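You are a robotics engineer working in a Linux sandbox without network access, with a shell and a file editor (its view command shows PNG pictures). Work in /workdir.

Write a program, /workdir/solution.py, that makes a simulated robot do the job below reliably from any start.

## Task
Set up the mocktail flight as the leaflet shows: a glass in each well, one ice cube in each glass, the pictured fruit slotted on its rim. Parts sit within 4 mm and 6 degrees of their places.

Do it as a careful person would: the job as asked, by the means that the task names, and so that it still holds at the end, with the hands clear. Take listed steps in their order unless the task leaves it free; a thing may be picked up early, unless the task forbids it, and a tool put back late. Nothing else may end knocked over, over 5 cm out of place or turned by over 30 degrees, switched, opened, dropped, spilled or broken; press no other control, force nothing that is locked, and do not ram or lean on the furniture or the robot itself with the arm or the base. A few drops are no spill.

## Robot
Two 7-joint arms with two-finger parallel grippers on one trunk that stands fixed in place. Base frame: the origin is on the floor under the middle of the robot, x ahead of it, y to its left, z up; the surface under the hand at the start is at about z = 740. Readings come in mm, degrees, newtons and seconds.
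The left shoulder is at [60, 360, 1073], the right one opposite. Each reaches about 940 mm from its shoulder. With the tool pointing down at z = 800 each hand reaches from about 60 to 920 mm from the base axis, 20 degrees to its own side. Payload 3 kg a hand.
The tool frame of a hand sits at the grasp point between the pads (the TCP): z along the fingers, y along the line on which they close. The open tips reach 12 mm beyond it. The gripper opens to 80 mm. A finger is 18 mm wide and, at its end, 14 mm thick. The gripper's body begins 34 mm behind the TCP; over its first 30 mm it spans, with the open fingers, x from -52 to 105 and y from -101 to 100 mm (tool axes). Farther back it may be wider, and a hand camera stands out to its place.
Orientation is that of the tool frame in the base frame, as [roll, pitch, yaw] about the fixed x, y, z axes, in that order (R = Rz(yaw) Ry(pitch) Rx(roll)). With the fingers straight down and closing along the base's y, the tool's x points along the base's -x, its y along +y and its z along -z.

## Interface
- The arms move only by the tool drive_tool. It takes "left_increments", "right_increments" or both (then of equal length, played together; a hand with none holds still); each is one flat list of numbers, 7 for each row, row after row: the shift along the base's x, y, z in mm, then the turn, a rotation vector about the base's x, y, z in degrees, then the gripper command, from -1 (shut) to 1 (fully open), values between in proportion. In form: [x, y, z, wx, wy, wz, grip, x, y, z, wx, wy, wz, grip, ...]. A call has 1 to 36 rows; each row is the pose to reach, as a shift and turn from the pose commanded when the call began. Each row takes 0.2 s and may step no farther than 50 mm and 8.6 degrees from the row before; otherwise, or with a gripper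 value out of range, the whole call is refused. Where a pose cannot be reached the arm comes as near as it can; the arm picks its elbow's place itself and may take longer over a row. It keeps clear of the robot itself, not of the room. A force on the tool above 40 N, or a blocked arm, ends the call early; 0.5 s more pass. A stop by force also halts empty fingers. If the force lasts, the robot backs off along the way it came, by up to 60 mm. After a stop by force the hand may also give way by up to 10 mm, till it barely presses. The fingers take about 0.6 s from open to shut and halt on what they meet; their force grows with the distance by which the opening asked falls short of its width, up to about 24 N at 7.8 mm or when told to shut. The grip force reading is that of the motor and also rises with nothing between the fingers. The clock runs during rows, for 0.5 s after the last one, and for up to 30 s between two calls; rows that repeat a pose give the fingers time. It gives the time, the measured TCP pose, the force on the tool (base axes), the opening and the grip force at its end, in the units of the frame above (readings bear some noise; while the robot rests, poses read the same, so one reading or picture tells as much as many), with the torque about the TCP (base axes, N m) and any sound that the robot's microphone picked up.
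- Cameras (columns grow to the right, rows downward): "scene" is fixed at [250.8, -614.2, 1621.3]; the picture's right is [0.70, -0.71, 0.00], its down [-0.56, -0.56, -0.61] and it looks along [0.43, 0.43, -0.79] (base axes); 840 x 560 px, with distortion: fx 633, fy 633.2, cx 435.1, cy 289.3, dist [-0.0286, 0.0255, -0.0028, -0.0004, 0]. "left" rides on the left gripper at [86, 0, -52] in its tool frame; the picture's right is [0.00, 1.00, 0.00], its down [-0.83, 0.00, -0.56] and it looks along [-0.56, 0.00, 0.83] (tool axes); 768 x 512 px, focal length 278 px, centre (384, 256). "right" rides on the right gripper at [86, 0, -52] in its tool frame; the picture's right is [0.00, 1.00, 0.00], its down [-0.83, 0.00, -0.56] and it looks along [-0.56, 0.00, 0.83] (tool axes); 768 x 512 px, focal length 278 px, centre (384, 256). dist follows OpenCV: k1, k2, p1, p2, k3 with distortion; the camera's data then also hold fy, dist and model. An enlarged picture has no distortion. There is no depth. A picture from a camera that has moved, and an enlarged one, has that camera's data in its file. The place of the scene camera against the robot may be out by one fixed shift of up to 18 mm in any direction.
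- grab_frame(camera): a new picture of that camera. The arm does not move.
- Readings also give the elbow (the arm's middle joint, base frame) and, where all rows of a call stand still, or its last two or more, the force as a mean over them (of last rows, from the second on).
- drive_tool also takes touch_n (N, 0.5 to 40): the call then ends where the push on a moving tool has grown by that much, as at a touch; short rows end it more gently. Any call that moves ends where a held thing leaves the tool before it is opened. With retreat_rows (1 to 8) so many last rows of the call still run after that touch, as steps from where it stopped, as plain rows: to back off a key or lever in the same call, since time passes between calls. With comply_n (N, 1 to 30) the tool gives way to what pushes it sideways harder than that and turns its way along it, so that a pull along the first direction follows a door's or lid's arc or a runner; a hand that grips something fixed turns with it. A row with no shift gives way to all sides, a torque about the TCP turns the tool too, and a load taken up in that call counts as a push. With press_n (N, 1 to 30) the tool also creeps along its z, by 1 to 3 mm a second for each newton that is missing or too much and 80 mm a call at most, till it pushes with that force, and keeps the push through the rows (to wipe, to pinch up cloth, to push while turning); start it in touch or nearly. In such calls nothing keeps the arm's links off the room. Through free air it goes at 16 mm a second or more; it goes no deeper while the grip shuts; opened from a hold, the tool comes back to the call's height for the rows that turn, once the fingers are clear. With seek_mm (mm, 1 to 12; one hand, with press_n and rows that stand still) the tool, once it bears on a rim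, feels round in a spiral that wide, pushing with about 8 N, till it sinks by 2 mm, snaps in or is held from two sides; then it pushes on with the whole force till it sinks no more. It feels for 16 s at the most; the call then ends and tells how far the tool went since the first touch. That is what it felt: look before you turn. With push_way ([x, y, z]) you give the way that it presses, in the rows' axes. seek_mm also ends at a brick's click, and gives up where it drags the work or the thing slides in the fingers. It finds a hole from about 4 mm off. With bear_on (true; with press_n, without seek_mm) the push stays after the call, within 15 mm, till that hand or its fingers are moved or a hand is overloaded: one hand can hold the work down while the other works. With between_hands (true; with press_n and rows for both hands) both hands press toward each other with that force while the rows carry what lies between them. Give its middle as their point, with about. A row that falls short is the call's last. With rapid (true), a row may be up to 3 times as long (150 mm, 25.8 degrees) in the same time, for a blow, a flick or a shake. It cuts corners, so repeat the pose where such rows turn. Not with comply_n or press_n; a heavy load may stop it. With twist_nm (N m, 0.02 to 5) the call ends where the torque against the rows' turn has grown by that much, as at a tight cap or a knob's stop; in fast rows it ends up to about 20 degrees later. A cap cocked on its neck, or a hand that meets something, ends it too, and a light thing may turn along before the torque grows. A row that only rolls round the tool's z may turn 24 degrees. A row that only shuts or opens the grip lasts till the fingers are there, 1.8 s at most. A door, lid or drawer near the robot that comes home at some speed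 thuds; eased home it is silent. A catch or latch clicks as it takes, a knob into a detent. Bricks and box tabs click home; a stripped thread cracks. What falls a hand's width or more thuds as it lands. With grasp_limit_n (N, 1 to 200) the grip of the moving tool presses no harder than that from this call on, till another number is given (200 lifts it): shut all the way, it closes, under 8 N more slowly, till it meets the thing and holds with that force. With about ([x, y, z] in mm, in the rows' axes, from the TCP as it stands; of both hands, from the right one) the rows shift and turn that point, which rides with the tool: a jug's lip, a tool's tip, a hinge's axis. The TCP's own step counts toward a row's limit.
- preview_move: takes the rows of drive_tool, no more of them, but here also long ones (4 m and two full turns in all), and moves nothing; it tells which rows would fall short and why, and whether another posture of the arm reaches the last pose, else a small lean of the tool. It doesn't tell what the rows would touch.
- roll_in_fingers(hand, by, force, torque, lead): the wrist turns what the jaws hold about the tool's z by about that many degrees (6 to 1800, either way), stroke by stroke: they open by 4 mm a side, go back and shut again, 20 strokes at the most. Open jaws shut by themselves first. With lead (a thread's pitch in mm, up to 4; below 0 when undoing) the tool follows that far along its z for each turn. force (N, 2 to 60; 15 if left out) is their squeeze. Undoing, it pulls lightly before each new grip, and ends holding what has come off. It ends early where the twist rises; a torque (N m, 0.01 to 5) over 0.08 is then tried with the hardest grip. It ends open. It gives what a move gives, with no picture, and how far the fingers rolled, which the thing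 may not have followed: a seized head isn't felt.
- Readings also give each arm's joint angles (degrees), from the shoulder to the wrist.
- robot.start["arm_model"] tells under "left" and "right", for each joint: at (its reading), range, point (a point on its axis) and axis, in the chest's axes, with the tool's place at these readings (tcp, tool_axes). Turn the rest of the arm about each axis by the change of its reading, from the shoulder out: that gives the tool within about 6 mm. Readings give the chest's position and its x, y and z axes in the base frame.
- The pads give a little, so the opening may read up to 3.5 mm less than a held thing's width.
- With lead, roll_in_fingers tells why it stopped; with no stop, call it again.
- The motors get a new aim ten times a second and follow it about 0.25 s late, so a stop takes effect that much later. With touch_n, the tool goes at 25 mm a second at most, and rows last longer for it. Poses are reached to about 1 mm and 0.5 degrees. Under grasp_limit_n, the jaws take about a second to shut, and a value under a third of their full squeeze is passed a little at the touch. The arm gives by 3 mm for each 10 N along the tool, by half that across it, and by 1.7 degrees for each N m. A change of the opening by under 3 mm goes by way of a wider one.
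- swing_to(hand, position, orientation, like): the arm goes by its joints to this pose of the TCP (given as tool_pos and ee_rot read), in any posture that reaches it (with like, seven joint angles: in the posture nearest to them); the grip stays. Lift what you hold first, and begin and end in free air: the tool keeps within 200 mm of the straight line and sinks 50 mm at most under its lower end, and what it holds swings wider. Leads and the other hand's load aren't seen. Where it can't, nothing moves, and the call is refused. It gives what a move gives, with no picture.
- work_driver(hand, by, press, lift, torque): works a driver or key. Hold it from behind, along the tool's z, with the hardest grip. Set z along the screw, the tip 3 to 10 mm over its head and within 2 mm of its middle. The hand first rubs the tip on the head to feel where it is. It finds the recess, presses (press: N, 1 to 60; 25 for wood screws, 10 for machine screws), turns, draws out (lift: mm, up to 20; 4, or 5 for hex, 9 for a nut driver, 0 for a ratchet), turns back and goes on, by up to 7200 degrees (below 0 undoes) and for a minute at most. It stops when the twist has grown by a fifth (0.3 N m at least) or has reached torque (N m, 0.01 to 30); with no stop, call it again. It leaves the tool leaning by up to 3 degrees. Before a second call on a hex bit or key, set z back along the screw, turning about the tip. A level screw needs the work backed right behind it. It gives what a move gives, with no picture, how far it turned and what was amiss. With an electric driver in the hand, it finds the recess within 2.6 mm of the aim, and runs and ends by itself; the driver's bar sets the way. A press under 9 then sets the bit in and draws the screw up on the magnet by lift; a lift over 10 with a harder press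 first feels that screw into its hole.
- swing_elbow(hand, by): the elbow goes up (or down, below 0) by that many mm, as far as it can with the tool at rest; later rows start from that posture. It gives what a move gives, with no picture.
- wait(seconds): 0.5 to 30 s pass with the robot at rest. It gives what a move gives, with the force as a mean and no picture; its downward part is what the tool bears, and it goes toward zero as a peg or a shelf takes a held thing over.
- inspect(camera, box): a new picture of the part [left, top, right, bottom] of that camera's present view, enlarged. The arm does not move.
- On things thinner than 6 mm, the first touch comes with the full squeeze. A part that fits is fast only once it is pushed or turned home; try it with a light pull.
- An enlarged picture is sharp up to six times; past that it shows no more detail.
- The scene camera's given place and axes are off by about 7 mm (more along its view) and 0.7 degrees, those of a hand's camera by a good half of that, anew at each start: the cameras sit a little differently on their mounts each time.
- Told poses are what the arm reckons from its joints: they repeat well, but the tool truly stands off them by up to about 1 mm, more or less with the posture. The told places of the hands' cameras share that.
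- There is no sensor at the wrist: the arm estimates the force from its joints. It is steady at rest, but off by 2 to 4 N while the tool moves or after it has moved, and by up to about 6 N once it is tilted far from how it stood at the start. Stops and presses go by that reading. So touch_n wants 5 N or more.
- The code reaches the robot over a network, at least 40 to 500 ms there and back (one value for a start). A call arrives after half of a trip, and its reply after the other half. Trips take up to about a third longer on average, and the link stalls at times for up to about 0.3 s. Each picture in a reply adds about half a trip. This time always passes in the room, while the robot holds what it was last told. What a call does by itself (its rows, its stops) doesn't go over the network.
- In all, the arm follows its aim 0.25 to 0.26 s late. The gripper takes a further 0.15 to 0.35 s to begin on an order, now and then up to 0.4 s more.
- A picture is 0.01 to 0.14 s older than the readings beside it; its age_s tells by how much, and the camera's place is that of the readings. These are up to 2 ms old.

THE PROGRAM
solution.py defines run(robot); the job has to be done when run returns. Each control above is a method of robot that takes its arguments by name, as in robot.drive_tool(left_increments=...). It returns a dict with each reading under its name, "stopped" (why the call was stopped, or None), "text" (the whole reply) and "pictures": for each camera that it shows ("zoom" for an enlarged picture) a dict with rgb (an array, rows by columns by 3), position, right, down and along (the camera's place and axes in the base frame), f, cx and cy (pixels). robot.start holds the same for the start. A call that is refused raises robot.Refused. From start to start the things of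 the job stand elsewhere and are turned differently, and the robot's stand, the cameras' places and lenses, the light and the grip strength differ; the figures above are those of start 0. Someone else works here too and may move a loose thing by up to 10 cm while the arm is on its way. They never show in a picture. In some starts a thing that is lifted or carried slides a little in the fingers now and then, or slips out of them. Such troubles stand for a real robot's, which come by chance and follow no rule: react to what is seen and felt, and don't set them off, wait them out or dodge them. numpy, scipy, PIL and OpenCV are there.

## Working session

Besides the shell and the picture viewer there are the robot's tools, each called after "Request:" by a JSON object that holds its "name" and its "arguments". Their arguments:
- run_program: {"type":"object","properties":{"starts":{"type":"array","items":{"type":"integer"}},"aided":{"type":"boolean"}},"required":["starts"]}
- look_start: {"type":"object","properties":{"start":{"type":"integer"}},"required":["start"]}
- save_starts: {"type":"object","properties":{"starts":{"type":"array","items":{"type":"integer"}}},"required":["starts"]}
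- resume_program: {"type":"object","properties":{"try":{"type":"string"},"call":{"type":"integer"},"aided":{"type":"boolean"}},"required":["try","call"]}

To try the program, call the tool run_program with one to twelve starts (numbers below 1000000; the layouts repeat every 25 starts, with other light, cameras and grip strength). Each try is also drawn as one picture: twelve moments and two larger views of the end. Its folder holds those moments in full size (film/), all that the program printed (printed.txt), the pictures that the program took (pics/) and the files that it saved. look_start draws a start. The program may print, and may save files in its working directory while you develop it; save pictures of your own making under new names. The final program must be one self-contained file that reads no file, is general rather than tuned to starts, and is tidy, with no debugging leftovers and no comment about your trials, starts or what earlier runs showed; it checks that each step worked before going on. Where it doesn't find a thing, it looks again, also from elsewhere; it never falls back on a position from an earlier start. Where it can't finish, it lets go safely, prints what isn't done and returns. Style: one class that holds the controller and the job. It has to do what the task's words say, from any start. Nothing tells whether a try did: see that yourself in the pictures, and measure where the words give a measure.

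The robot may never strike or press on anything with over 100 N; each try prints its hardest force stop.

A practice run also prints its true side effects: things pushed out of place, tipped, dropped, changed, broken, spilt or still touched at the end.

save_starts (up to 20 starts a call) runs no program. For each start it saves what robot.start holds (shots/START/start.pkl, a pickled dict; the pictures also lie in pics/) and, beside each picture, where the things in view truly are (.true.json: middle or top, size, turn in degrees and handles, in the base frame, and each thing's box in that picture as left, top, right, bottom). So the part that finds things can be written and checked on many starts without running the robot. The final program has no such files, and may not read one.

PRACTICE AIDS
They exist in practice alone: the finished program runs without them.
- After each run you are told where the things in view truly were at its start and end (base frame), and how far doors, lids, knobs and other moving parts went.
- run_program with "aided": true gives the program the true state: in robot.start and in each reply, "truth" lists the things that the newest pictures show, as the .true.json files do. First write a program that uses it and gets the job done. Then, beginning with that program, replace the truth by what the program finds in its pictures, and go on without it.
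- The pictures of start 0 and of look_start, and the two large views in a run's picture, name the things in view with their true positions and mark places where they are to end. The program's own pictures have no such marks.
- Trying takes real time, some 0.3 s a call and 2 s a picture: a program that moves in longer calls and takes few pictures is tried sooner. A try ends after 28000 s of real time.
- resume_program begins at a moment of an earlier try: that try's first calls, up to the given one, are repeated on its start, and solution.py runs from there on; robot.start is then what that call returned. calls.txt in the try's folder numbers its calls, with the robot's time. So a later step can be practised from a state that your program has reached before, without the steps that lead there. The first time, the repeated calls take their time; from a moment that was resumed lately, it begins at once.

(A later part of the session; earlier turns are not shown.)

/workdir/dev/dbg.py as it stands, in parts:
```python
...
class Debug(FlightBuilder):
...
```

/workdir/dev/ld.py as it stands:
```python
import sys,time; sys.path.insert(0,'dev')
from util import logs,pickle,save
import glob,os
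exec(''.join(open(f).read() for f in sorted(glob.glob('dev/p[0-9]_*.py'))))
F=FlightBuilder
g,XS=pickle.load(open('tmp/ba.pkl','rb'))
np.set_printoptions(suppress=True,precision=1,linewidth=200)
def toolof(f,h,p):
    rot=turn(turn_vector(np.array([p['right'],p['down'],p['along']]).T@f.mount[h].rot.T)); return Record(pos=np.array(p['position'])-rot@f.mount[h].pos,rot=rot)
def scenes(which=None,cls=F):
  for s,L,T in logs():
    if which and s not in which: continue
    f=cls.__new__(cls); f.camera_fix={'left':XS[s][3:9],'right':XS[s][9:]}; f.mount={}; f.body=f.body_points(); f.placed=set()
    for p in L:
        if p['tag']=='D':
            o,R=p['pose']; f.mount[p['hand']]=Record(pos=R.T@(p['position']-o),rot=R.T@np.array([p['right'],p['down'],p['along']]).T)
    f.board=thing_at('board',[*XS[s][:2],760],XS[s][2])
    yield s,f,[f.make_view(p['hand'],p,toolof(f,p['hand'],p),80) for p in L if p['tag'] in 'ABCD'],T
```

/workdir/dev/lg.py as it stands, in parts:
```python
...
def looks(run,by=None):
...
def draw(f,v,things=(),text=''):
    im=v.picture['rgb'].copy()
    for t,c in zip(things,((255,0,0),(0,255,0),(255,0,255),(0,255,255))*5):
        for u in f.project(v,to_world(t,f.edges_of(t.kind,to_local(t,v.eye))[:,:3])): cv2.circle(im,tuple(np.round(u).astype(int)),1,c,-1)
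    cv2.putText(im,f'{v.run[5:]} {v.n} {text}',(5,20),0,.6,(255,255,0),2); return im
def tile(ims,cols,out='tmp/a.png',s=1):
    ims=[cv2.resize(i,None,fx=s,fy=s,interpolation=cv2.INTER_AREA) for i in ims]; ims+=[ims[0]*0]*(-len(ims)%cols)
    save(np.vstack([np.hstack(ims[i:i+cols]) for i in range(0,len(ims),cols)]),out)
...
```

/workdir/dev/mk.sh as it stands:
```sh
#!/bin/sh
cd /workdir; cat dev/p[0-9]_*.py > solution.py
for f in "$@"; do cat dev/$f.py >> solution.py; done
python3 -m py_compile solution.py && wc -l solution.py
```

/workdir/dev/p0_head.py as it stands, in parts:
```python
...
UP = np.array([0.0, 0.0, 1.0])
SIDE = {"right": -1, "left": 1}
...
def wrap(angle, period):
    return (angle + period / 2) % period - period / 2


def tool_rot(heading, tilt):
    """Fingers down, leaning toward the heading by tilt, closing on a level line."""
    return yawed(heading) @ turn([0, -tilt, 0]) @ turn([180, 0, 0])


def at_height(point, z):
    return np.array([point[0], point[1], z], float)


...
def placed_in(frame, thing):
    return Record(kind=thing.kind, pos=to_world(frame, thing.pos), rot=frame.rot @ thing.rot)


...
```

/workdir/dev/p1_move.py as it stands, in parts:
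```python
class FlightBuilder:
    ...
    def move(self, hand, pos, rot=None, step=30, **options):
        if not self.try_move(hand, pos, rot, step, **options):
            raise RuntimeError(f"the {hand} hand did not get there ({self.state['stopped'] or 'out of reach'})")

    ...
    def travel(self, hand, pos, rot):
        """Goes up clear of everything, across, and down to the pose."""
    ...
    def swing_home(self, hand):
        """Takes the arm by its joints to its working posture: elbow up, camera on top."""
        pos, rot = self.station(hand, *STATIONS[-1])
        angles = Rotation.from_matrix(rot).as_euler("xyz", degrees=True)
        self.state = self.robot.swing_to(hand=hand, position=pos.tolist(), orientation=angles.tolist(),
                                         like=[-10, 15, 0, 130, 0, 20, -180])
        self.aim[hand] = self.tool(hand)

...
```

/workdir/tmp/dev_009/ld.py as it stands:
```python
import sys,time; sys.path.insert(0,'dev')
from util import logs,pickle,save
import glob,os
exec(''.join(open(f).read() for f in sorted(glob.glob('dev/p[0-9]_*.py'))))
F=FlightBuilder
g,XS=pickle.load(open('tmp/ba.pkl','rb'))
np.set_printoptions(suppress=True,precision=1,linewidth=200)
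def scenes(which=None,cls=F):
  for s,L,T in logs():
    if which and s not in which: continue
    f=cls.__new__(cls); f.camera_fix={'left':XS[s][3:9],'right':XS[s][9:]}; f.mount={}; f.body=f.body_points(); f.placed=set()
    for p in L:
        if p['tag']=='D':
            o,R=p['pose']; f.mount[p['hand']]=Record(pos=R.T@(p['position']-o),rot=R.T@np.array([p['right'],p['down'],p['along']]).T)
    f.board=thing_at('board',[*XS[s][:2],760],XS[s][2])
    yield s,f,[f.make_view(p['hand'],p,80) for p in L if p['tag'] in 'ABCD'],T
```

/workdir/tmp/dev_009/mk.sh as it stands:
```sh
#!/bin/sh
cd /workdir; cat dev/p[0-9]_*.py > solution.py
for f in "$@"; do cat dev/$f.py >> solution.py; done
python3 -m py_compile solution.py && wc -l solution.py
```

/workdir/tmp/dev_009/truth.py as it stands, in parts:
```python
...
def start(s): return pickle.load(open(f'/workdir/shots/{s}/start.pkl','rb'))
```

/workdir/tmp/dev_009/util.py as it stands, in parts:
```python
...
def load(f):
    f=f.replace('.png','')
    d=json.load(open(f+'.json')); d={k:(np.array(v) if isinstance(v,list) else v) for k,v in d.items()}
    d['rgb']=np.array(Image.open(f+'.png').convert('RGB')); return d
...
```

```bash
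cd /workdir; grep -h -A9 "SLIDE" runs/022_start83/dbg.txt | cut -c1-130 | head -34; echo; grep -B14 -m1 "lies badly" runs/022_start80/dbg.txt | cut -c1-130; export OMP_NUM_THREADS=1; cat > tmp/r.py <<'E'
exec(open('dev/lg.py').read())
import re
ims=[]
for st,pat in ((83,'cube is not where'),(86,'cube is not where'),(79,'cube is not where'),(80,'lies badly')):
    L=open(f'runs/022_start{st}/dbg.txt').read().split('\n')
    ns=[int(L[k-1].split()[0]) for k,l in enumerate(L) if pat in l]
    for f,v in looks(f'022_start{st}',ns[-1:]):
        ims.append(draw(f,v,[placed_in(v.tool,f.held[v.hand])] if f.held[v.hand] else []))
tile(ims,2,s=.7)
E
python tmp/r.py
```

```text
283 SLIDE [ 679. -544.  754.] to [ 679. -514.  754.] right h-50 t29 c0.0
  285 spot cube q1.00 s1.00 [ 679.5 -544.3  756.2] y-126.9 l0.0 moved[0.6 0.1 2.2]
  285 spot cube q0.95 s1.00 [ 680.5 -545.2  760.1] y-37.7 l90.0 moved[ 1.6 -0.7  6.1]
  287 spot cube q1.00 s1.00 [ 679.7 -544.4  755.6] y143.2 l0.0 moved[ 0.2 -0.1 -0.6]
  287 spot cube q0.87 s1.00 [ 680.8 -545.4  759.2] y141.9 l90.0 moved[ 1.3 -1.1  3. ]
  293 spot cube q1.00 s1.00 [ 677.6 -514.6  756. ] y-126.9 l0.0 moved[-1.3 -0.1  2. ]
  293 spot cube q0.99 s1.00 [ 678.5 -515.4  758.8] y-35.6 l90.0 moved[-0.4 -1.   4.8]
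293 t522 PICK_UP cube [ 678. -515.  756.] right h-37 t29 rise10 c0.0
  295 spot cube q1.00 s1.00 [ 677.4 -514.4  756.5] y143.0 l0.0 moved[-0.2  0.2  0.5]
  295 spot cube q0.81 s1.00 [ 680.4 -516.5  766.1] y-126.9 l90.0 moved[ 2.8 -2.  10.1]
--
312 SLIDE [ 540. -462.  750.] to [ 540. -432.  750.] right h0 t24 c0.2
  314 spot cube q1.00 s1.00 [ 540.5 -462.4  751.8] y-70.0 l0.0 moved[ 0.2 -0.2  1.8]
  314 spot cube q0.93 s1.00 [ 542.  -462.2  756.5] y19.5 l90.0 moved[1.7 0.  6.5]
  316 spot cube q1.00 s1.00 [ 540.3 -462.   752.4] y-160.1 l0.0 moved[-0.2  0.5  0.7]
  316 spot cube q0.87 s1.00 [ 541.9 -461.8  755.5] y-160.6 l90.0 moved[1.3 0.7 3.8]
  322 spot cube q0.36 s1.00 [ 543.9 -429.7  751.9] y20.2 l0.0 moved[3.5 2.5 1.9]
  322 spot cube q0.40 s1.00 [ 546.1 -429.4  749.2] y16.5 l90.0 moved[ 5.8  2.8 -0.8]
** cube for well 1: the cube is not where it was
347 SURVEY board[833.  14.] y101 q0.83 glass0 cube1 fruit6 placed11 rack1 tray1 leaf1
347 SLIDE [ 538. -452.  750.] to [ 538. -437.  750.] right h0 t24 c0.3
  350 spot cube q1.00 s1.00 [ 538.9 -451.8  751.4] y-70.4 l0.0 moved[0.6 0.6 1.4]
  350 spot cube q0.88 s1.00 [ 540.5 -451.6  756.9] y18.4 l90.0 moved[2.3 0.9 6.9]
  352 spot cube q1.00 s1.00 [ 538.8 -451.4  751.5] y-160.4 l0.0 moved[-0.1  0.4  0.1]
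  352 spot cube q0.87 s1.00 [ 540.4 -451.2  754.7] y-160.8 l90.0 moved[1.5 0.6 3.3]
  358 spot cube q0.65 s1.00 [ 545.6 -444.8  749.4] y19.1 l0.0 moved[ 7.4 -7.3 -0.6]
  358 spot cube q0.48 s1.00 [ 537.2 -445.3  753.4] y-12.4 l90.0 moved[-1.  -7.9  3.4]
** cube for well 1: the cube is not where it was
383 SURVEY board[834.  14.] y101 q0.85 glass0 cube1 fruit6 placed11 rack1 tray1 leaf1
383 SLIDE [ 538. -447.  750.] to [ 538. -432.  750.] right h0 t24 c0.3
  386 spot cube q1.00 s1.00 [ 538.8 -447.2  751.2] y-70.5 l0.0 moved[0.7 0.2 1.2]
  386 spot cube q0.88 s1.00 [ 540.5 -447.   756.8] y18.4 l90.0 moved[2.3 0.4 6.8]
  388 spot cube q1.00 s1.00 [ 538.8 -447.1  751.3] y-160.5 l0.0 moved[-0.1  0.1  0.1]
  388 spot cube q0.87 s1.00 [ 540.3 -446.9  754.6] y-160.8 l90.0 moved[1.5 0.3 3.3]

  210 spot cube q0.84 s1.00 [ 803.7 -380.2  754.2] y-85.3 l90.0 moved[ 0.  -1.2  4.2]
  212 spot cube q1.00 s1.00 [ 803.9 -379.7  752.3] y-85.3 l0.0 moved[ 0.2 -0.4 -0.8]
  212 spot cube q1.00 s1.00 [ 803.9 -380.7  753.7] y-85.2 l90.0 moved[ 0.3 -1.4  0.6]
  w21.6 q[  26.   68.  -37.   72.   29.   50. -104.]
  218 look_at_load cube q0.62 s0.41 [817.6 -94.3 848.5] y-0.1 l0.5 moved[-0.5  0.1 -1. ]
  218 look_at_load cube q0.62 s0.41 [817.6 -94.3 848.5] y-0.3 l0.2 moved[-0.6  0.1 -1. ]
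  218 look_at_load cube q0.62 s0.41 [817.6 -94.3 848.5] y-0.1 l0.5 moved[-0.5  0.1 -1. ]
  218 look_at_load cube q0.62 s0.41 [817.6 -94.3 848.5] y-0.3 l0.2 moved[-0.6  0.1 -1. ]
  218 look_at_load cube q0.59 s0.41 [817.  -94.3 847.9] y0.1 l0.3 moved[-1.1  0.1  4.3]
  218 look_at_load cube q0.62 s0.41 [817.1 -94.3 847.9] y0.3 l0.2 moved[-1.   0.1  4.4]
  218 look_at_load cube q0.24 s0.58 [810.6 -93.3 838.5] y0.2 l0.2 moved[-7.5  1.1  1. ]
  218 look_at_load cube q0.24 s0.59 [810.6 -93.3 838.5] y0.2 l0.2 moved[-7.5  1.2  1. ]
  218 look_at_load cube q0.62 s0.41 [817.6 -94.3 848.6] y-0.1 l0.5 moved[-0.5  0.1 -1. ]
  218 look_at_load cube q0.62 s0.41 [817.6 -94.3 848.5] y-0.3 l0.2 moved[-0.5  0.1 -1. ]
** cube for well 4: it lies badly in the fingers
```

View /workdir/tmp/a.png

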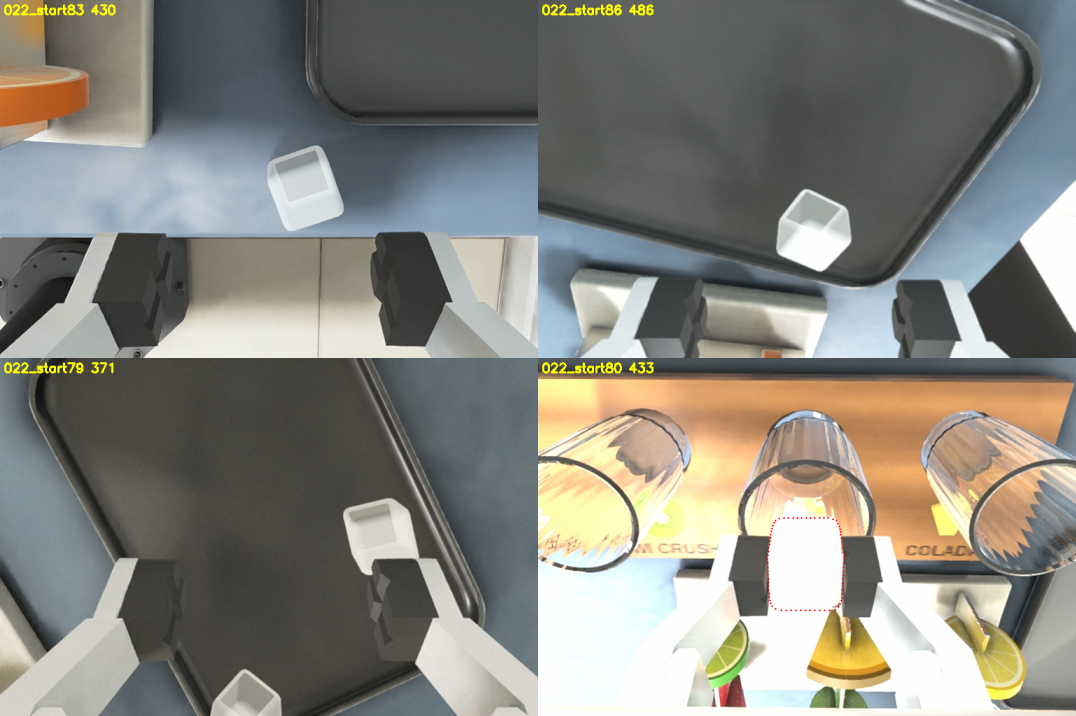

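```bash
cd /workdir && cat > dev/sl.py <<'E'
import glob,pickle,re,os,sys,numpy as np
for d in sorted(glob.glob(f'runs/{sys.argv[1]}*')):
    T=open(d+'/dbg.txt').read(); E=pickle.load(open(d+'/log.pkl','rb'))[1]
    for m in re.finditer(r'^(\d+) SLIDE \[(.*?)\] to \[(.*?)\] (.*)',T,re.M):
        n=int(m[1]); ev=[e for e in E if e[0]>n]
        k=[i for i,e in enumerate(ev[:8]) if 'touch_n' in e[2]]
        if not k: continue
        k=k[0]; h=ev[k][1]; a,b=(np.array(m[i].split(),float) for i in (2,3))
        nx=[l for l in T[m.end():].split('\n')[1:9] if l.startswith('  ')][4]
        print(d[14:],n,(b-a)[:2],m[4][6:],' '.join(f"z{e[3][h+'_tool_pos'][2]-a[2]:.1f} F{e[3][h+'_contact_force'][2]}{'S' if e[3]['stopped'] else ''}" for e in ev[k-1:k+2]),'w',ev[k][3][h+'_grip_width'],nx.split()[3],nx.split('moved')[1])
E
python dev/sl.py 022; grep -A12 "PICK_UP kiwi" runs/022_start88/dbg.txt | cut -c1-170 | grep -v -E "check_board|place_shown" | head -30; python - <<'E'
import pickle,re,glob
for d in sorted(glob.glob('/workdir/runs/022*')):
    T=open(d+'/dbg.txt').read(); E=pickle.load(open(d+'/log.pkl','rb'))[1]
    for m in re.finditer(r'^(\d+) t\d+ (\w+) kiwi',T,re.M):
        ev=[e for e in E if e[0]>int(m[1])]; k=[i for i,e in enumerate(ev[:8]) if 'grasp_limit_n' in e[2]][0]; h=ev[k][1]
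        print(d[-2:],m[1],m[2][0],*[f"{e[3][h+'_grip_width']}/{e[3][h+'_grip_force']}" for e in ev[k:k+9]])
E
```

```text
76 306 [30.  0.] h10 t24 c0.3 z31.7 F-0.8 z24.6 F3.3 z24.5 F3.7 w 7.6 q1.00 [-1.  -0.1  1.3]
76 336 [ 25. -43.] h-20 t0 c1.0 z28.6 F-0.4 z22.0 F3.4 z22.1 F3.1 w 4.0 q1.00 [-0.7 -0.5  0.5]
77 326 [25. 43.] h-30 t29 c0.1 z31.4 F-1.1 z25.0 F3.1 z25.0 F3.4 w 4.8 q1.00 [-0.1 -1.   1.8]
78 348 [  0. -30.] h0 t29 c0.0 z32.0 F0.3 z25.9 F1.7S z25.9 F-0.8 w 6.3 q0.20 [-6.4  6.9  0.5]
78 387 [ -7. -13.] h0 t29 c0.0 z32.5 F0.9 z25.8 F2.4S z25.5 F0.2 w 0.0 q0.26 [-0.2  7.8  1.2]
78 425 [  0. -30.] h0 t29 c0.0 z31.0 F1.3 z25.5 F5.4 z25.6 F3.8 w 6.6 q1.00 [-0.4 -2.8  2.6]
78 474 [30.  0.] h0 t29 c0.0 z31.9 F0.2 z25.6 F2.9S z25.2 F0.6 w 3.9 q0.28 [-0.1 -7.2 -1.2]
78 512 [13.  7.] h0 t29 c0.0 z32.1 F1.2 z25.5 F3.8 z25.4 F4.8 w 8.1 q1.00 [-1.2  3.   2. ]
79 260 [15.  0.] h-40 t29 c0.0 z32.1 F-0.6 z25.4 F0.5S z25.2 F0.0 w 0.6 q0.43 [-8.4  1.4 -2.6]
79 295 [13. -8.] h-40 t29 c0.0 z31.7 F-0.3 z25.1 F-0.1S z25.2 F1.1 w 10.1 q0.42 [-7.   5.2  0.1]
79 331 [13. -7.] h-40 t29 c0.0 z31.6 F0.5 z24.9 F2.9 z24.9 F3.9 w 5.2 q1.00 [0.3 1.3 1.9]
79 361 [25. 44.] h-30 t29 c0.1 z31.2 F1.3 z24.9 F-0.6S z24.6 F0.5 w 4.0 q0.28 [-0.2  0.5 -3.1]
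79 396 [15. 26.] h-30 t29 c0.0 z32.1 F-0.4 z25.0 F3.4 z25.0 F3.8 w 4.2 q1.00 [-0.4  0.9  2.1]
81 248 [-15.  26.] h-40 t29 c0.0 z31.9 F1.5 z25.2 F1.2S z25.0 F1.6 w 5.9 q0.33 [ 8.1 -5.8  2. ]
81 283 [-15.  26.] h-40 t29 c0.0 z31.6 F1.2 z25.1 F1.2S z25.3 F0.7 w 5.9 q0.23 [-0.7 -8.6  0.6]
81 319 [-15.  26.] h-30 t29 c0.0 z31.5 F0.0 z25.1 F5.0 z25.0 F4.6 w 3.1 q1.00 [-0.4  0.3  1.6]
81 349 [ 52. -91.] h-10 t0 c1.2 z28.0 F0.8 z22.4 F2.0S z22.2 F0.5 w 1.4 q0.44 [-4.4  6.1 -1.5]
81 384 [  8. -13.] h0 t0 c1.5 z29.0 F1.2 z22.1 F5.7 z22.3 F4.8 w 4.5 q1.00 [0.5 4.1 0.6]
82 324 [ 0. 15.] h-30 t29 c0.0 z31.7 F0.3 z25.0 F2.4 z24.8 F2.8 w 11.0 q1.00 [0.5 0.9 2. ]
82 353 [  0. -15.] h-50 t24 c0.2 z31.4 F-1.1 z24.8 F-0.6S z24.9 F-2.3 w 0.0 q0.38 [3.9 4.4 0.7]
83 283 [ 0. 30.] h-50 t29 c0.0 z31.8 F-0.7 z25.3 F3.7 z25.3 F3.5 w 5.8 q1.00 [-1.3 -0.1  2. ]
83 312 [ 0. 30.] h0 t24 c0.2 z31.1 F-0.2 z25.1 F-0.9S z25.6 F0.1 w 3.8 q0.36 [3.5 2.5 1.9]
83 347 [ 0. 15.] h0 t24 c0.3 z31.2 F-0.3 z25.0 F5.3 z24.8 F3.4 w 7.4 q0.65 [ 7.4 -7.3 -0.6]
83 383 [ 0. 15.] h0 t24 c0.3 z31.1 F-1.7 z24.9 F1.5S z24.9 F-0.7 w 5.8 q0.41 [-2.3 -7.4  0.9]
83 419 [ 0. 15.] h0 t24 c0.3 z31.6 F-1.1 z25.0 F-0.2S z25.1 F-1.8 w 1.0 q0.38 [-1.5 -6.8  1.7]
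85 265 [  8. -13.] h-30 t29 c0.0 z31.6 F-0.5 z24.5 F2.9 z24.7 F2.3 w 5.3 q0.56 [3.1 5.4 0.6]
85 301 [  7. -13.] h-30 t29 c0.0 z31.9 F-0.8 z24.4 F2.6 z24.5 F2.7 w 0.0 q1.00 [-5.   7.7  1.8]
85 380 [ 0. 15.] -40 t29 c0.1 z29.3 F-0.6 z25.0 F0.9S z25.0 F1.3 w 1.5 q0.70 [-3.4 -6.8  0.2]
85 416 [ 8. 13.] -30 t34 c0.2 z31.9 F-0.2 z24.9 F0.7S z24.9 F-0.5 w 4.2 q0.51 [-6.8 -7.   2.4]
85 490 [ 26. -15.] h0 t0 c1.0 z29.0 F0.4 z21.5 F3.6 z21.6 F4.4 w 16.0 q1.00 [-0.7  2.2  0.6]
86 331 [15. 26.] h0 t29 c0.1 z31.8 F1.4 z27.0 F1.4S z26.8 F0.7 w 4.4 q0.35 [-5.5  0.1  1.5]
86 369 [13.  8.] h0 t29 c0.0 z31.8 F1.7 z27.0 F1.8S z27.0 F1.3 w 4.1 q1.00 [-10.5  -5.5   0.5]
86 400 [ 26. -15.] h-70 t0 c1.1 z28.6 F0.2 z22.2 F0.6S z22.2 F-0.2 w 4.1 q0.48 [ 5.7  5.7 -1. ]
86 438 [ 15. -26.] h-70 t0 c1.1 z28.6 F1.0 z22.1 F2.4S z22.4 F0.6 w 4.1 q0.18 [ 7.5  3.4 -0.7]
86 476 [ 15. -26.] h-70 t0 c1.1 z29.2 F1.9 z22.2 F3.4S z22.4 F0.2 w 4.1 q0.23 [-5.2  6.2 -0.5]
88 331 [-26. -15.] h-50 t29 c0.2 z31.6 F0.4 z24.8 F2.5 z24.7 F4.5 w 4.0 q1.00 [-0.4  0.8  1. ]
88 360 [-25. -43.] h-50 t24 c0.2 z31.0 F-0.3 z24.6 F2.9 z24.5 F2.9 w 3.6 q1.00 [-1.2 -0.2  1.1]
89 293 [-50.   0.] h-40 t29 c0.0 z31.7 F1.7 z24.3 F4.2 z24.3 F4.6 w 8.3 q1.00 [7.3 0.3 1.1]
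468 t900 PICK_UP kiwi [ 628. -189.  788.] right h6 t29 rise5 c1.6
  470 spot kiwi q1.00 s1.00 [ 626.9 -187.6  787.6] y6.1 l0.0 moved[-1.   1.8 -0.4]
  !473 right [626.6, -187.7, 793.1] w38.2 stopped in row 6 (right hand): the held thing left the tool; the commanded pose is now the measured one []
  w43.4 q[  39.   38.  -30.  127.  -46.  -15. -118.]
** kiwi for well 4: the fingers missed the kiwi
499 SURVEY board[851. -47.] y-92 q0.77 glass0 cube0 fruit3 placed15 rack1 tray1 leaf1
499 t962 PICK_UP kiwi [ 628. -186.  788.] right h4 t29 rise5 c0.4
  502 spot kiwi q0.73 s1.00 [ 626.5 -187.4  784.8] y6.1 l0.0 moved[-1.3 -1.3 -3.2]
  !505 right [626.3, -187.6, 789.9] w37.3 stopped in row 4 (right hand): the held thing left the tool; the commanded pose is now the measured one []
  w37.3 q[  41.   39.  -32.  127.  -48.  -16. -115.]
** kiwi for well 4: the kiwi slipped out of the fingers
533 SURVEY board[850. -47.] y-92 q0.79 glass0 cube0 fruit3 placed15 rack1 tray1 leaf1
  536 inspect_place kiwi q0.69 s1.00 [ 873.8 -113.5  828.6] y-19.0 l0.0 moved[6.2 1.  1. ]
536 t1069 PICK_UP kiwi [ 628. -190.  788.] right h8 t34 rise5 c2.3
  538 spot kiwi q0.80 s1.00 [ 626.4 -188.8  785.2] y6.0 l0.0 moved[-1.5  1.2 -2.8]
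  w38.2 q[  52.   46.  -42.  129.  -39.  -26. -117.]
  544 look_at_load kiwi q0.98 s0.72 [ 867.8 -113.8  868.2] y-1.9 l0.3 moved[0.5 0.1 0.6]
  544 look_at_load kiwi q0.98 s0.72 [ 867.8 -113.7  868.2] y-1.9 l0.2 moved[0.5 0.2 0.7]
  549 let go at [ 868.6 -114.8  845.3] F[-2.5, 0.7, -0.2] stop False w38.1 q[  16.   60.    1.   69.  -31.   20. -137.]
  553 inspect_place kiwi q0.86 s1.00 [ 868.2 -110.   831. ] y5.9 l0.0 moved[0.7 4.8 3.2]
76 435 P 38.6/2.4 38.6/2.4 38.6/2.2 38.6/2.7 38.6/2.7 38.6/2.6 38.6/2.8 38.6/2.9 52.5/0.0
77 435 P 38.9/2.9 38.5/1.9 38.5/2.1 38.5/2.8 38.5/2.8 38.5/2.5 38.1/1.9 38.5/1.9 52.5/0.1
78 611 P 38.1/3.3 38.1/3.2 38.1/3.3 38.1/2.9 38.1/3.3 38.1/3.3 38.1/2.8 38.1/3.1 53.1/0.0
79 550 P 38.6/1.9 38.6/2.6 38.6/2.8 38.6/2.4 38.6/2.4 38.6/2.4 38.6/2.6 38.6/2.9 52.5/0.0
81 484 P 40.9/0.0 38.0/2.9 38.0/3.3 38.0/2.9 38.0/3.3 38.0/2.8 38.0/3.5 38.0/2.8 38.0/2.9
81 503 S 37.1/3.1 37.6/2.4 52.6/0.0 52.6/0.1 79.6/0.1 79.6/0.2 67.7/0.0 67.7/0.1 54.2/5.3
82 532 P 38.7/2.9 38.7/3.1 38.7/2.3 38.7/3.0 38.7/2.0 38.7/2.1 38.5/1.8 38.5/2.5 52.8/0.0
83 551 P 37.1/3.4 38.7/2.7 38.7/2.2 38.7/2.3 38.7/2.3 38.7/1.8 38.7/2.9 38.7/2.0 52.8/0.1
85 607 P 38.8/1.9 38.8/2.6 38.8/2.2 38.8/2.9 38.8/2.8 38.8/2.5 38.8/2.8 38.8/2.8 52.4/0.1
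88 468 P 38.2/0.3 43.4/0.0 51.0/0.1 51.0/0.0 51.0/0.1 6.6/0.0 6.6/0.0 6.6/0.0 6.6/0.1
88 499 P 37.3/1.3 39.5/0.1 38.4/0.0 46.4/0.0 46.4/0.1 46.4/0.2 5.5/0.2 5.5/0.0 5.5/0.1
88 536 P 38.2/1.4 38.2/1.6 38.4/2.1 38.4/1.7 38.4/1.8 38.4/2.1 38.1/1.0 38.1/1.3 53.0/0.0
88 553 S 38.1/0.1 38.1/0.3 46.1/0.0 46.1/0.2 46.1/0.0 6.2/0.1 6.2/0.0 6.2/0.1 6.2/0.0
88 587 S 38.2/0.6 38.4/0.6 46.3/0.1 46.3/0.0 46.3/0.0 5.2/0.1 5.2/0.2 5.2/0.1 5.2/0.0
89 422 P 42.6/3.7 37.1/0.0 37.8/0.1 45.8/0.0 45.8/0.0 45.8/0.2 6.6/0.0 6.6/0.1 6.6/0.1
89 458 P 35.5/3.0 38.2/1.6 38.2/1.8 38.2/2.2 38.2/1.5 38.4/1.9 38.2/2.3 38.2/2.0 53.3/0.0
```

```bash
cd /workdir && grep -h "inspect_place kiwi" runs/022*/dbg.txt | awk '{print $4}' | tr '\n' ' '; cat > dev/x2.py <<'E'


def build(s):
    hand='right'
    for h in SIDE: s.swing_home(h)
    p=np.array([626.8,-187.8,793.]); rot=tool_rot(6,29); s.opening[hand]=56
    s.travel(hand,p+50*UP,rot); s.move(hand,p,step=8)
    def ramp(ops):
        t=s.state['time_s']
        s.state=s.robot.drive_tool(right_increments=[float(x) for o in ops for x in (0,0,0,0,0,0,o/40-1)],grasp_limit_n=200)
        return f"{ops[-1]:.1f}>{s.state['right_grip_width']}/{s.state['right_grip_force']}({s.state['time_s']-t:.1f}s{'S' if s.state['stopped'] else ''})"
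    print(ramp([56,56]),ramp(np.linspace(55.5,50,12)),ramp([49,49]),ramp([49,49]))
    for end in (43,42,41,40,39,38.5):
        print(ramp(np.arange(48,end-.01,-.5)),ramp([end]*4),ramp([52,52]))
    for k in range(4):
        print(*[ramp(np.arange(48,38.49,-.5))+ramp([52,52])[:0] for _ in range(5)])
    for end in (43,41):
        print(ramp(np.arange(48,end-.01,-.5)),ramp([end]*4),ramp([52,52]))
    s.move(hand,p+50*UP,step=8)
Debug.build=build
E
sh dev/mk.sh dbg x2
```

```text
q0.98 q1.00 q1.00 q0.98 q0.98 q0.98 q0.98 q0.98 q1.00 q1.00 q0.98 q0.98 q0.98 q1.00 q1.00 q1.00 q1.00 q0.69 q0.86 q0.89 q0.52 q0.94 q0.95 1628 solution.py
```

Request:
{"name": "run_program", "arguments": {"starts": [88], "aided": true}}

```text
start 88: the program ran to its end; ended at 305 s after 73 calls; force stops 0; side effects: kiwi garnish broken; picture: runs/023_start88/film.png
truly, at the start (base frame, mm): flight board middle [869.0, -9.0, 750.0], turned -89.0 degrees; tasting glass middle [742.0, 25.0, 777.0], turned 30.0 degrees; small ice cube middle [563.0, -2.0, 750.0], turned 172.0 degrees; lime wheel middle [690.0, -96.0, 785.0], turned -84.0 degrees; tasting glass middle [590.0, 156.0, 777.0], turned 50.0 degrees; small ice cube middle [883.0, -380.0, 750.0], turned 10.0 degrees; watermelon wedge middle [619.0, -104.0, 782.0], turned -84.0 degrees; tasting glass middle [735.0, 242.0, 777.0], turned -94.0 degrees; small ice cube middle [824.0, -382.0, 750.0], turned -122.0 degrees; lemon wheel middle [708.0, -265.0, 785.0], turned -84.0 degrees; tasting glass middle [613.0, 341.0, 777.0], turned 66.0 degrees; small ice cube middle [556.0, -201.0, 750.0], turned 87.0 degrees; kiwi slice middle [627.0, -188.0, 785.0], turned -84.0 degrees; tasting glass middle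 [854.0, 364.0, 777.0], turned 112.0 degrees; small ice cube middle [712.0, -364.0, 754.0], turned -110.0 degrees; orange wheel middle [636.0, -273.0, 785.0], turned -84.0 degrees
truly, at the end (base frame, mm): flight board middle [869.0, -9.0, 750.0], turned -89.0 degrees; tasting glass middle [742.0, 25.0, 777.0], turned 30.0 degrees; small ice cube middle [563.0, -2.0, 750.0], turned 172.0 degrees; lime wheel middle [690.0, -96.0, 785.0], turned -84.0 degrees; tasting glass middle [590.0, 156.0, 777.0], turned 50.0 degrees; small ice cube middle [883.0, -380.0, 750.0], turned 10.0 degrees; watermelon wedge middle [618.0, -104.0, 782.0], turned -84.0 degrees; tasting glass middle [735.0, 242.0, 777.0], turned -94.0 degrees; small ice cube middle [824.0, -382.0, 750.0], turned -122.0 degrees; lemon wheel middle [708.0, -266.0, 785.0], turned -84.0 degrees; tasting glass middle [613.0, 341.0, 777.0], turned 66.0 degrees; small ice cube middle [556.0, -201.0, 750.0], turned 87.0 degrees; kiwi slice middle [627.0, -189.0, 785.0], turned -84.0 degrees; tasting glass middle [854.0, 364.0, 777.0], turned 112.0 degrees; small ice cube middle [712.0, -364.0, 754.0], turned -110.0 degrees; orange wheel middle [636.0, -273.0, 785.0], turned -84.0 degrees
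56.0>56.0/0.0(1.1s) 50.0>50.1/0.0(5.1s) 49.0>49.0/0.1(1.8s) 49.0>49.0/0.1(1.1s)
43.0>43.6/2.1(9.2s) 43.0>43.6/2.0(1.5s) 52.0>51.5/0.0(1.7s)
42.0>56.9/0.0(10.8s) 42.0>40.6/1.9(1.0sS) 52.0>51.7/0.1(1.3s)
41.0>41.3/1.6(6.1s) 41.0>41.3/2.3(1.5s) 52.0>52.4/0.1(1.5s)
40.0>42.9/0.5(6.6s) 40.0>39.4/2.7(2.2s) 52.0>52.3/0.1(1.4s)
39.0>39.8/0.1(7.7s) 39.0>39.4/2.4(1.5s) 52.0>52.3/0.1(1.5s)
38.5>39.0/8.2(13.4s) 38.5>38.7/2.1(1.5s) 52.0>51.7/0.1(1.5s)
38.5>38.9/3.1(7.9s) 38.5>34.1/15.9(12.3s) 38.5>38.7/2.2(7.8s) 38.5>38.5/1.2(8.2s) 38.5>39.3/0.7(7.4s)
38.5>42.0/0.0(8.5s) 38.5>37.4/1.5(7.3s) 38.5>39.3/1.9(6.8sS) 38.5>31.7/9.0(7.9s) 38.5>38.7/1.1(9.5s)
38.5>38.7/0.9(7.0s) 38.5>39.8/2.7(7.8s) 38.5>39.0/0.9(6.7s) 38.5>39.3/2.3(7.8s) 38.5>38.7/1.9(7.3s)
38.5>40.8/4.5(8.0s) 38.5>39.1/2.4(6.8s) 38.5>38.0/2.3(12.5s) 38.5>39.0/0.8(6.7s) 38.5>38.6/1.1(8.2s)
43.0>42.6/0.1(4.4s) 43.0>42.9/0.0(1.6s) 52.0>51.9/0.1(1.3s)
41.0>41.9/0.1(5.1s) 41.0>41.9/0.1(1.5s) 52.0>51.9/0.0(1.4s)
```

```bash
cd /workdir && python - <<'E'
import pickle,re,glob,os,numpy as np,collections
R=collections.defaultdict(list)
W=dict(glass=65,cube=33,lime=58,lemon=62,kiwi=56,orange=68,watermelon=63,pineapple=63)
for d in sorted(glob.glob('/workdir/runs/0[12][26]*')):
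    if not os.path.exists(d+'/log.pkl'): continue
    T=open(d+'/dbg.txt').read(); E=pickle.load(open(d+'/log.pkl','rb'))[1]
    for m in re.finditer(r'^(\d+) t\d+ (\w+) (\w+) .* c([\d.]+)$',T,re.M):
        if float(m[4])>1.4: continue
        lim=([e[2]['grasp_limit_n'] for e in E if e[0]<=int(m[1]) and 'grasp_limit_n' in e[2] and e[1] in m[0]] or [200])[-1]
        ev=[e for e in E if e[0]>int(m[1])]; k=[i for i,e in enumerate(ev[:7]) if 'grasp_limit_n' in e[2]]
        if not k or k[0]<2: continue
        k=k[0]; h=ev[k][1]; R[lim].append([ev[j][3][h+'_grip_width']-W[m[3]] for j in (k-2,k-1)])
for l,v in R.items(): print(l,len(v),np.percentile(v,[0,2,10,50,90,98,100],axis=0).T.round(1).tolist())
E
```

```text
200 73 [[-0.6, -0.6, -0.4, 0.0, 0.3, 0.4, 0.5], [-0.6, -0.6, -0.4, 0.0, 0.3, 0.4, 0.5]]
12 237 [[-0.6, -0.5, -0.3, 1.6, 2.9, 4.9, 14.3], [-0.6, -0.5, -0.3, 0.0, 2.0, 4.8, 5.4]]
7 214 [[-0.5, -0.4, -0.2, 1.6, 3.1, 6.1, 11.2], [-1.8, -0.6, -0.3, 0.3, 2.2, 4.9, 5.4]]
5 140 [[-1.2, -1.0, -0.6, 0.8, 2.5, 3.6, 6.4], [-2.3, -1.8, -0.6, 0.2, 1.7, 4.5, 5.1]]
3 25 [[-1.6, -1.5, -1.3, 0.0, 3.7, 5.1, 5.6], [-2.5, -2.2, -1.0, 0.0, 1.0, 1.8, 2.2]]
```

```bash
cd /workdir && cat > dev/x2.py <<'E'


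def build(s):
    hand='right'
    t=[t for t in s.robot.start['truth'] if 'kiwi' in t['name']][0]
    for h in SIDE: s.swing_home(h)
    p=at_height(t['centre'],793); rot=tool_rot(wrap(t['yaw']+90,180),29); s.opening[hand]=56
    s.travel(hand,p+50*UP,rot); s.move(hand,p,step=8)
    def ramp(ops):
        s.state=s.robot.drive_tool(right_increments=[float(x) for o in ops for x in (0,0,0,0,0,0,o/40-1)])
        return f"{s.state['right_grip_width']}/{s.state['right_grip_force']}{'S' if s.state['stopped'] else ''}"
    for end in (41.5,40.5,39.5,38.5,42.5):
        print(end,*[ramp([end])+'>'+ramp([end]*4)+ramp([56,56])[:0] for _ in range(7 if end<42 else 2)])
    s.move(hand,p+50*UP,step=8)
Debug.build=build
E
sh dev/mk.sh dbg x2
```

```text
1623 solution.py
```

Request:
{"name": "run_program", "arguments": {"starts": [88,57], "aided": true}}

```text
start 88: the program ran to its end; ended at 164 s after 95 calls; force stops 0; side effects: kiwi garnish broken; picture: runs/024_start88/film.png
truly, at the start (base frame, mm): flight board middle [869.0, -9.0, 750.0], turned -89.0 degrees; tasting glass middle [742.0, 25.0, 777.0], turned 30.0 degrees; small ice cube middle [563.0, -2.0, 750.0], turned 172.0 degrees; lime wheel middle [690.0, -96.0, 785.0], turned -84.0 degrees; tasting glass middle [590.0, 156.0, 777.0], turned 50.0 degrees; small ice cube middle [883.0, -380.0, 750.0], turned 10.0 degrees; watermelon wedge middle [619.0, -104.0, 782.0], turned -84.0 degrees; tasting glass middle [735.0, 242.0, 777.0], turned -94.0 degrees; small ice cube middle [824.0, -382.0, 750.0], turned -122.0 degrees; lemon wheel middle [708.0, -265.0, 785.0], turned -84.0 degrees; tasting glass middle [613.0, 341.0, 777.0], turned 66.0 degrees; small ice cube middle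 [556.0, -201.0, 750.0], turned 87.0 degrees; kiwi slice middle [627.0, -188.0, 785.0], turned -84.0 degrees; tasting glass middle [854.0, 364.0, 777.0], turned 112.0 degrees; small ice cube middle [712.0, -364.0, 754.0], turned -110.0 degrees; orange wheel middle [636.0, -273.0, 785.0], turned -84.0 degrees
truly, at the end (base frame, mm): flight board middle [869.0, -9.0, 750.0], turned -89.0 degrees; tasting glass middle [742.0, 25.0, 777.0], turned 30.0 degrees; small ice cube middle [563.0, -2.0, 750.0], turned 172.0 degrees; lime wheel middle [690.0, -96.0, 785.0], turned -84.0 degrees; tasting glass middle [590.0, 156.0, 777.0], turned 50.0 degrees; small ice cube middle [883.0, -380.0, 750.0], turned 10.0 degrees; watermelon wedge middle [619.0, -104.0, 782.0], turned -84.0 degrees; tasting glass middle [735.0, 242.0, 777.0], turned -94.0 degrees; small ice cube middle [824.0, -382.0, 750.0], turned -122.0 degrees; lemon wheel middle [708.0, -265.0, 785.0], turned -84.0 degrees; tasting glass middle [613.0, 341.0, 777.0], turned 66.0 degrees; small ice cube middle [556.0, -201.0, 750.0], turned 87.0 degrees; kiwi slice middle [626.0, -188.0, 785.0], turned -84.0 degrees; tasting glass middle [854.0, 364.0, 777.0], turned 112.0 degrees; small ice cube middle [712.0, -364.0, 754.0], turned -110.0 degrees; orange wheel middle [636.0, -273.0, 785.0], turned -84.0 degrees
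41.5 40.7/1.6>41.3/0.7 40.3/0.8>41.6/1.6 40.0/1.0>41.9/0.1 41.9/1.9>41.9/1.3 40.3/1.8>41.9/1.5 40.0/1.8>41.7/1.8 41.6/1.0>41.7/2.2
40.5 39.3/2.0S>41.0/0.0 40.8/2.1>41.0/2.1 39.8/2.4>41.1/1.0 40.8/1.8>40.8/2.1 40.8/2.3>40.8/2.4 39.0/1.2>40.7/1.5 41.3/3.1>39.0/1.6
39.5 40.7/4.4>39.6/1.7 38.7/1.7>53.6/0.1 40.0/2.8>39.6/2.0 40.0/2.7>39.6/1.9 38.7/2.5>40.3/1.9 39.5/1.1S>39.5/1.6 42.1/0.1>39.6/1.5
38.5 36.8/2.6S>39.3/3.0 37.2/1.6S>37.3/3.9 38.5/0.1S>38.7/1.7 37.4/2.1>38.9/1.9 37.4/1.1>38.9/2.3 39.0/2.4>38.9/0.8 38.4/1.1S>38.4/1.6
42.5 42.4/0.1>42.4/0.0 42.4/0.1>42.4/0.0

start 57: the program ran to its end; ended at 164 s after 95 calls; force stops 0; side effects: none; picture: runs/024_start57/film.png
truly, at the start (base frame, mm): flight board middle [863.0, 9.0, 750.0], turned -97.0 degrees; tasting glass middle [677.0, 229.0, 777.0], turned 89.0 degrees; small ice cube middle [816.0, -440.0, 750.0], turned 94.0 degrees; lime wheel middle [677.0, -68.0, 785.0], turned -104.0 degrees; tasting glass middle [586.0, 387.0, 777.0], turned 44.0 degrees; small ice cube middle [557.0, -479.0, 750.0], turned -130.0 degrees; watermelon wedge middle [607.0, -50.0, 782.0], turned -104.0 degrees; tasting glass middle [870.0, 402.0, 777.0], turned 125.0 degrees; small ice cube middle [631.0, -479.0, 750.0], turned -44.0 degrees; lemon wheel middle [636.0, -233.0, 785.0], turned -104.0 degrees; tasting glass middle [732.0, 379.0, 777.0], turned 51.0 degrees; small ice cube middle [680.0, -396.0, 754.0], turned 40.0 degrees; kiwi slice middle [586.0, -133.0, 785.0], turned -104.0 degrees; tasting glass middle [617.0, 102.0, 777.0], turned -9.0 degrees; small ice cube middle [772.0, -367.0, 750.0], turned -50.0 degrees; orange wheel middle [566.0, -215.0, 785.0], turned -104.0 degrees
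truly, at the end (base frame, mm): flight board middle [863.0, 9.0, 750.0], turned -97.0 degrees; tasting glass middle [677.0, 229.0, 777.0], turned 89.0 degrees; small ice cube middle [816.0, -440.0, 750.0], turned 94.0 degrees; lime wheel middle [677.0, -68.0, 785.0], turned -104.0 degrees; tasting glass middle [586.0, 387.0, 777.0], turned 44.0 degrees; small ice cube middle [557.0, -479.0, 750.0], turned -130.0 degrees; watermelon wedge middle [607.0, -50.0, 782.0], turned -104.0 degrees; tasting glass middle [870.0, 402.0, 777.0], turned 125.0 degrees; small ice cube middle [631.0, -479.0, 750.0], turned -44.0 degrees; lemon wheel middle [636.0, -233.0, 785.0], turned -104.0 degrees; tasting glass middle [732.0, 379.0, 777.0], turned 51.0 degrees; small ice cube middle [680.0, -396.0, 754.0], turned 40.0 degrees; kiwi slice middle [585.0, -133.0, 785.0], turned -104.0 degrees; tasting glass middle [617.0, 102.0, 777.0], turned -9.0 degrees; small ice cube middle [772.0, -367.0, 750.0], turned -50.0 degrees; orange wheel middle [566.0, -215.0, 785.0], turned -104.0 degrees
41.5 40.6/1.8>42.3/1.5 41.6/1.6>41.6/1.1 40.6/2.8>41.6/1.9 42.0/1.5>42.0/2.0 41.6/1.6S>41.6/1.6 42.0/0.6>42.0/0.9 41.6/1.9S>41.6/1.7
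40.5 41.3/2.0>41.3/1.9 40.6/0.7>40.6/1.3S 40.2/0.0S>40.9/2.2 40.6/1.5>40.6/2.6 40.9/2.1>40.6/0.6 39.2/1.5>40.9/1.8 43.4/0.1>40.6/1.9
39.5 36.8/20.4>39.5/1.6 33.9/10.7>39.9/2.1 40.2/3.2>39.9/1.9 38.1/2.4>39.9/1.5 38.1/2.3>43.0/0.0 39.5/0.5>39.5/0.8 39.9/1.2>39.9/1.3
38.5 38.5/1.7S>38.5/1.6 38.8/2.1>39.2/1.3 38.1/1.9S>38.1/1.7 38.8/1.6>38.8/1.4 53.5/0.0S>39.2/2.5 38.8/2.3>38.8/1.9 52.1/0.0S>38.8/1.0
42.5 42.7/0.0>42.7/0.0 42.7/0.0>42.7/0.0
```

```bash
cd /workdir && python - <<'E'
s=open('dev/x2.py').read()
s=s.replace("def ramp(ops):","def ramp(ops,**k):").replace("o/40-1)])","o/40-1)],**k)")
a=s.index("    for end in"); b=s.index("    s.move(hand,p+50*UP,step=8)\nDebug")
s=s[:a]+'''    for lim in (1.0,1.5,2.0):
        print(lim,*[ramp([0]*3,grasp_limit_n=lim)+'>'+ramp([0]*5)+ramp([56,56],grasp_limit_n=200)[:0] for _ in range(14)])
    print(ramp([43]*3))
'''+s[b:]
open('dev/x2.py','w').write(s)
E
sh dev/mk.sh dbg x2
```

```text
1624 solution.py
```

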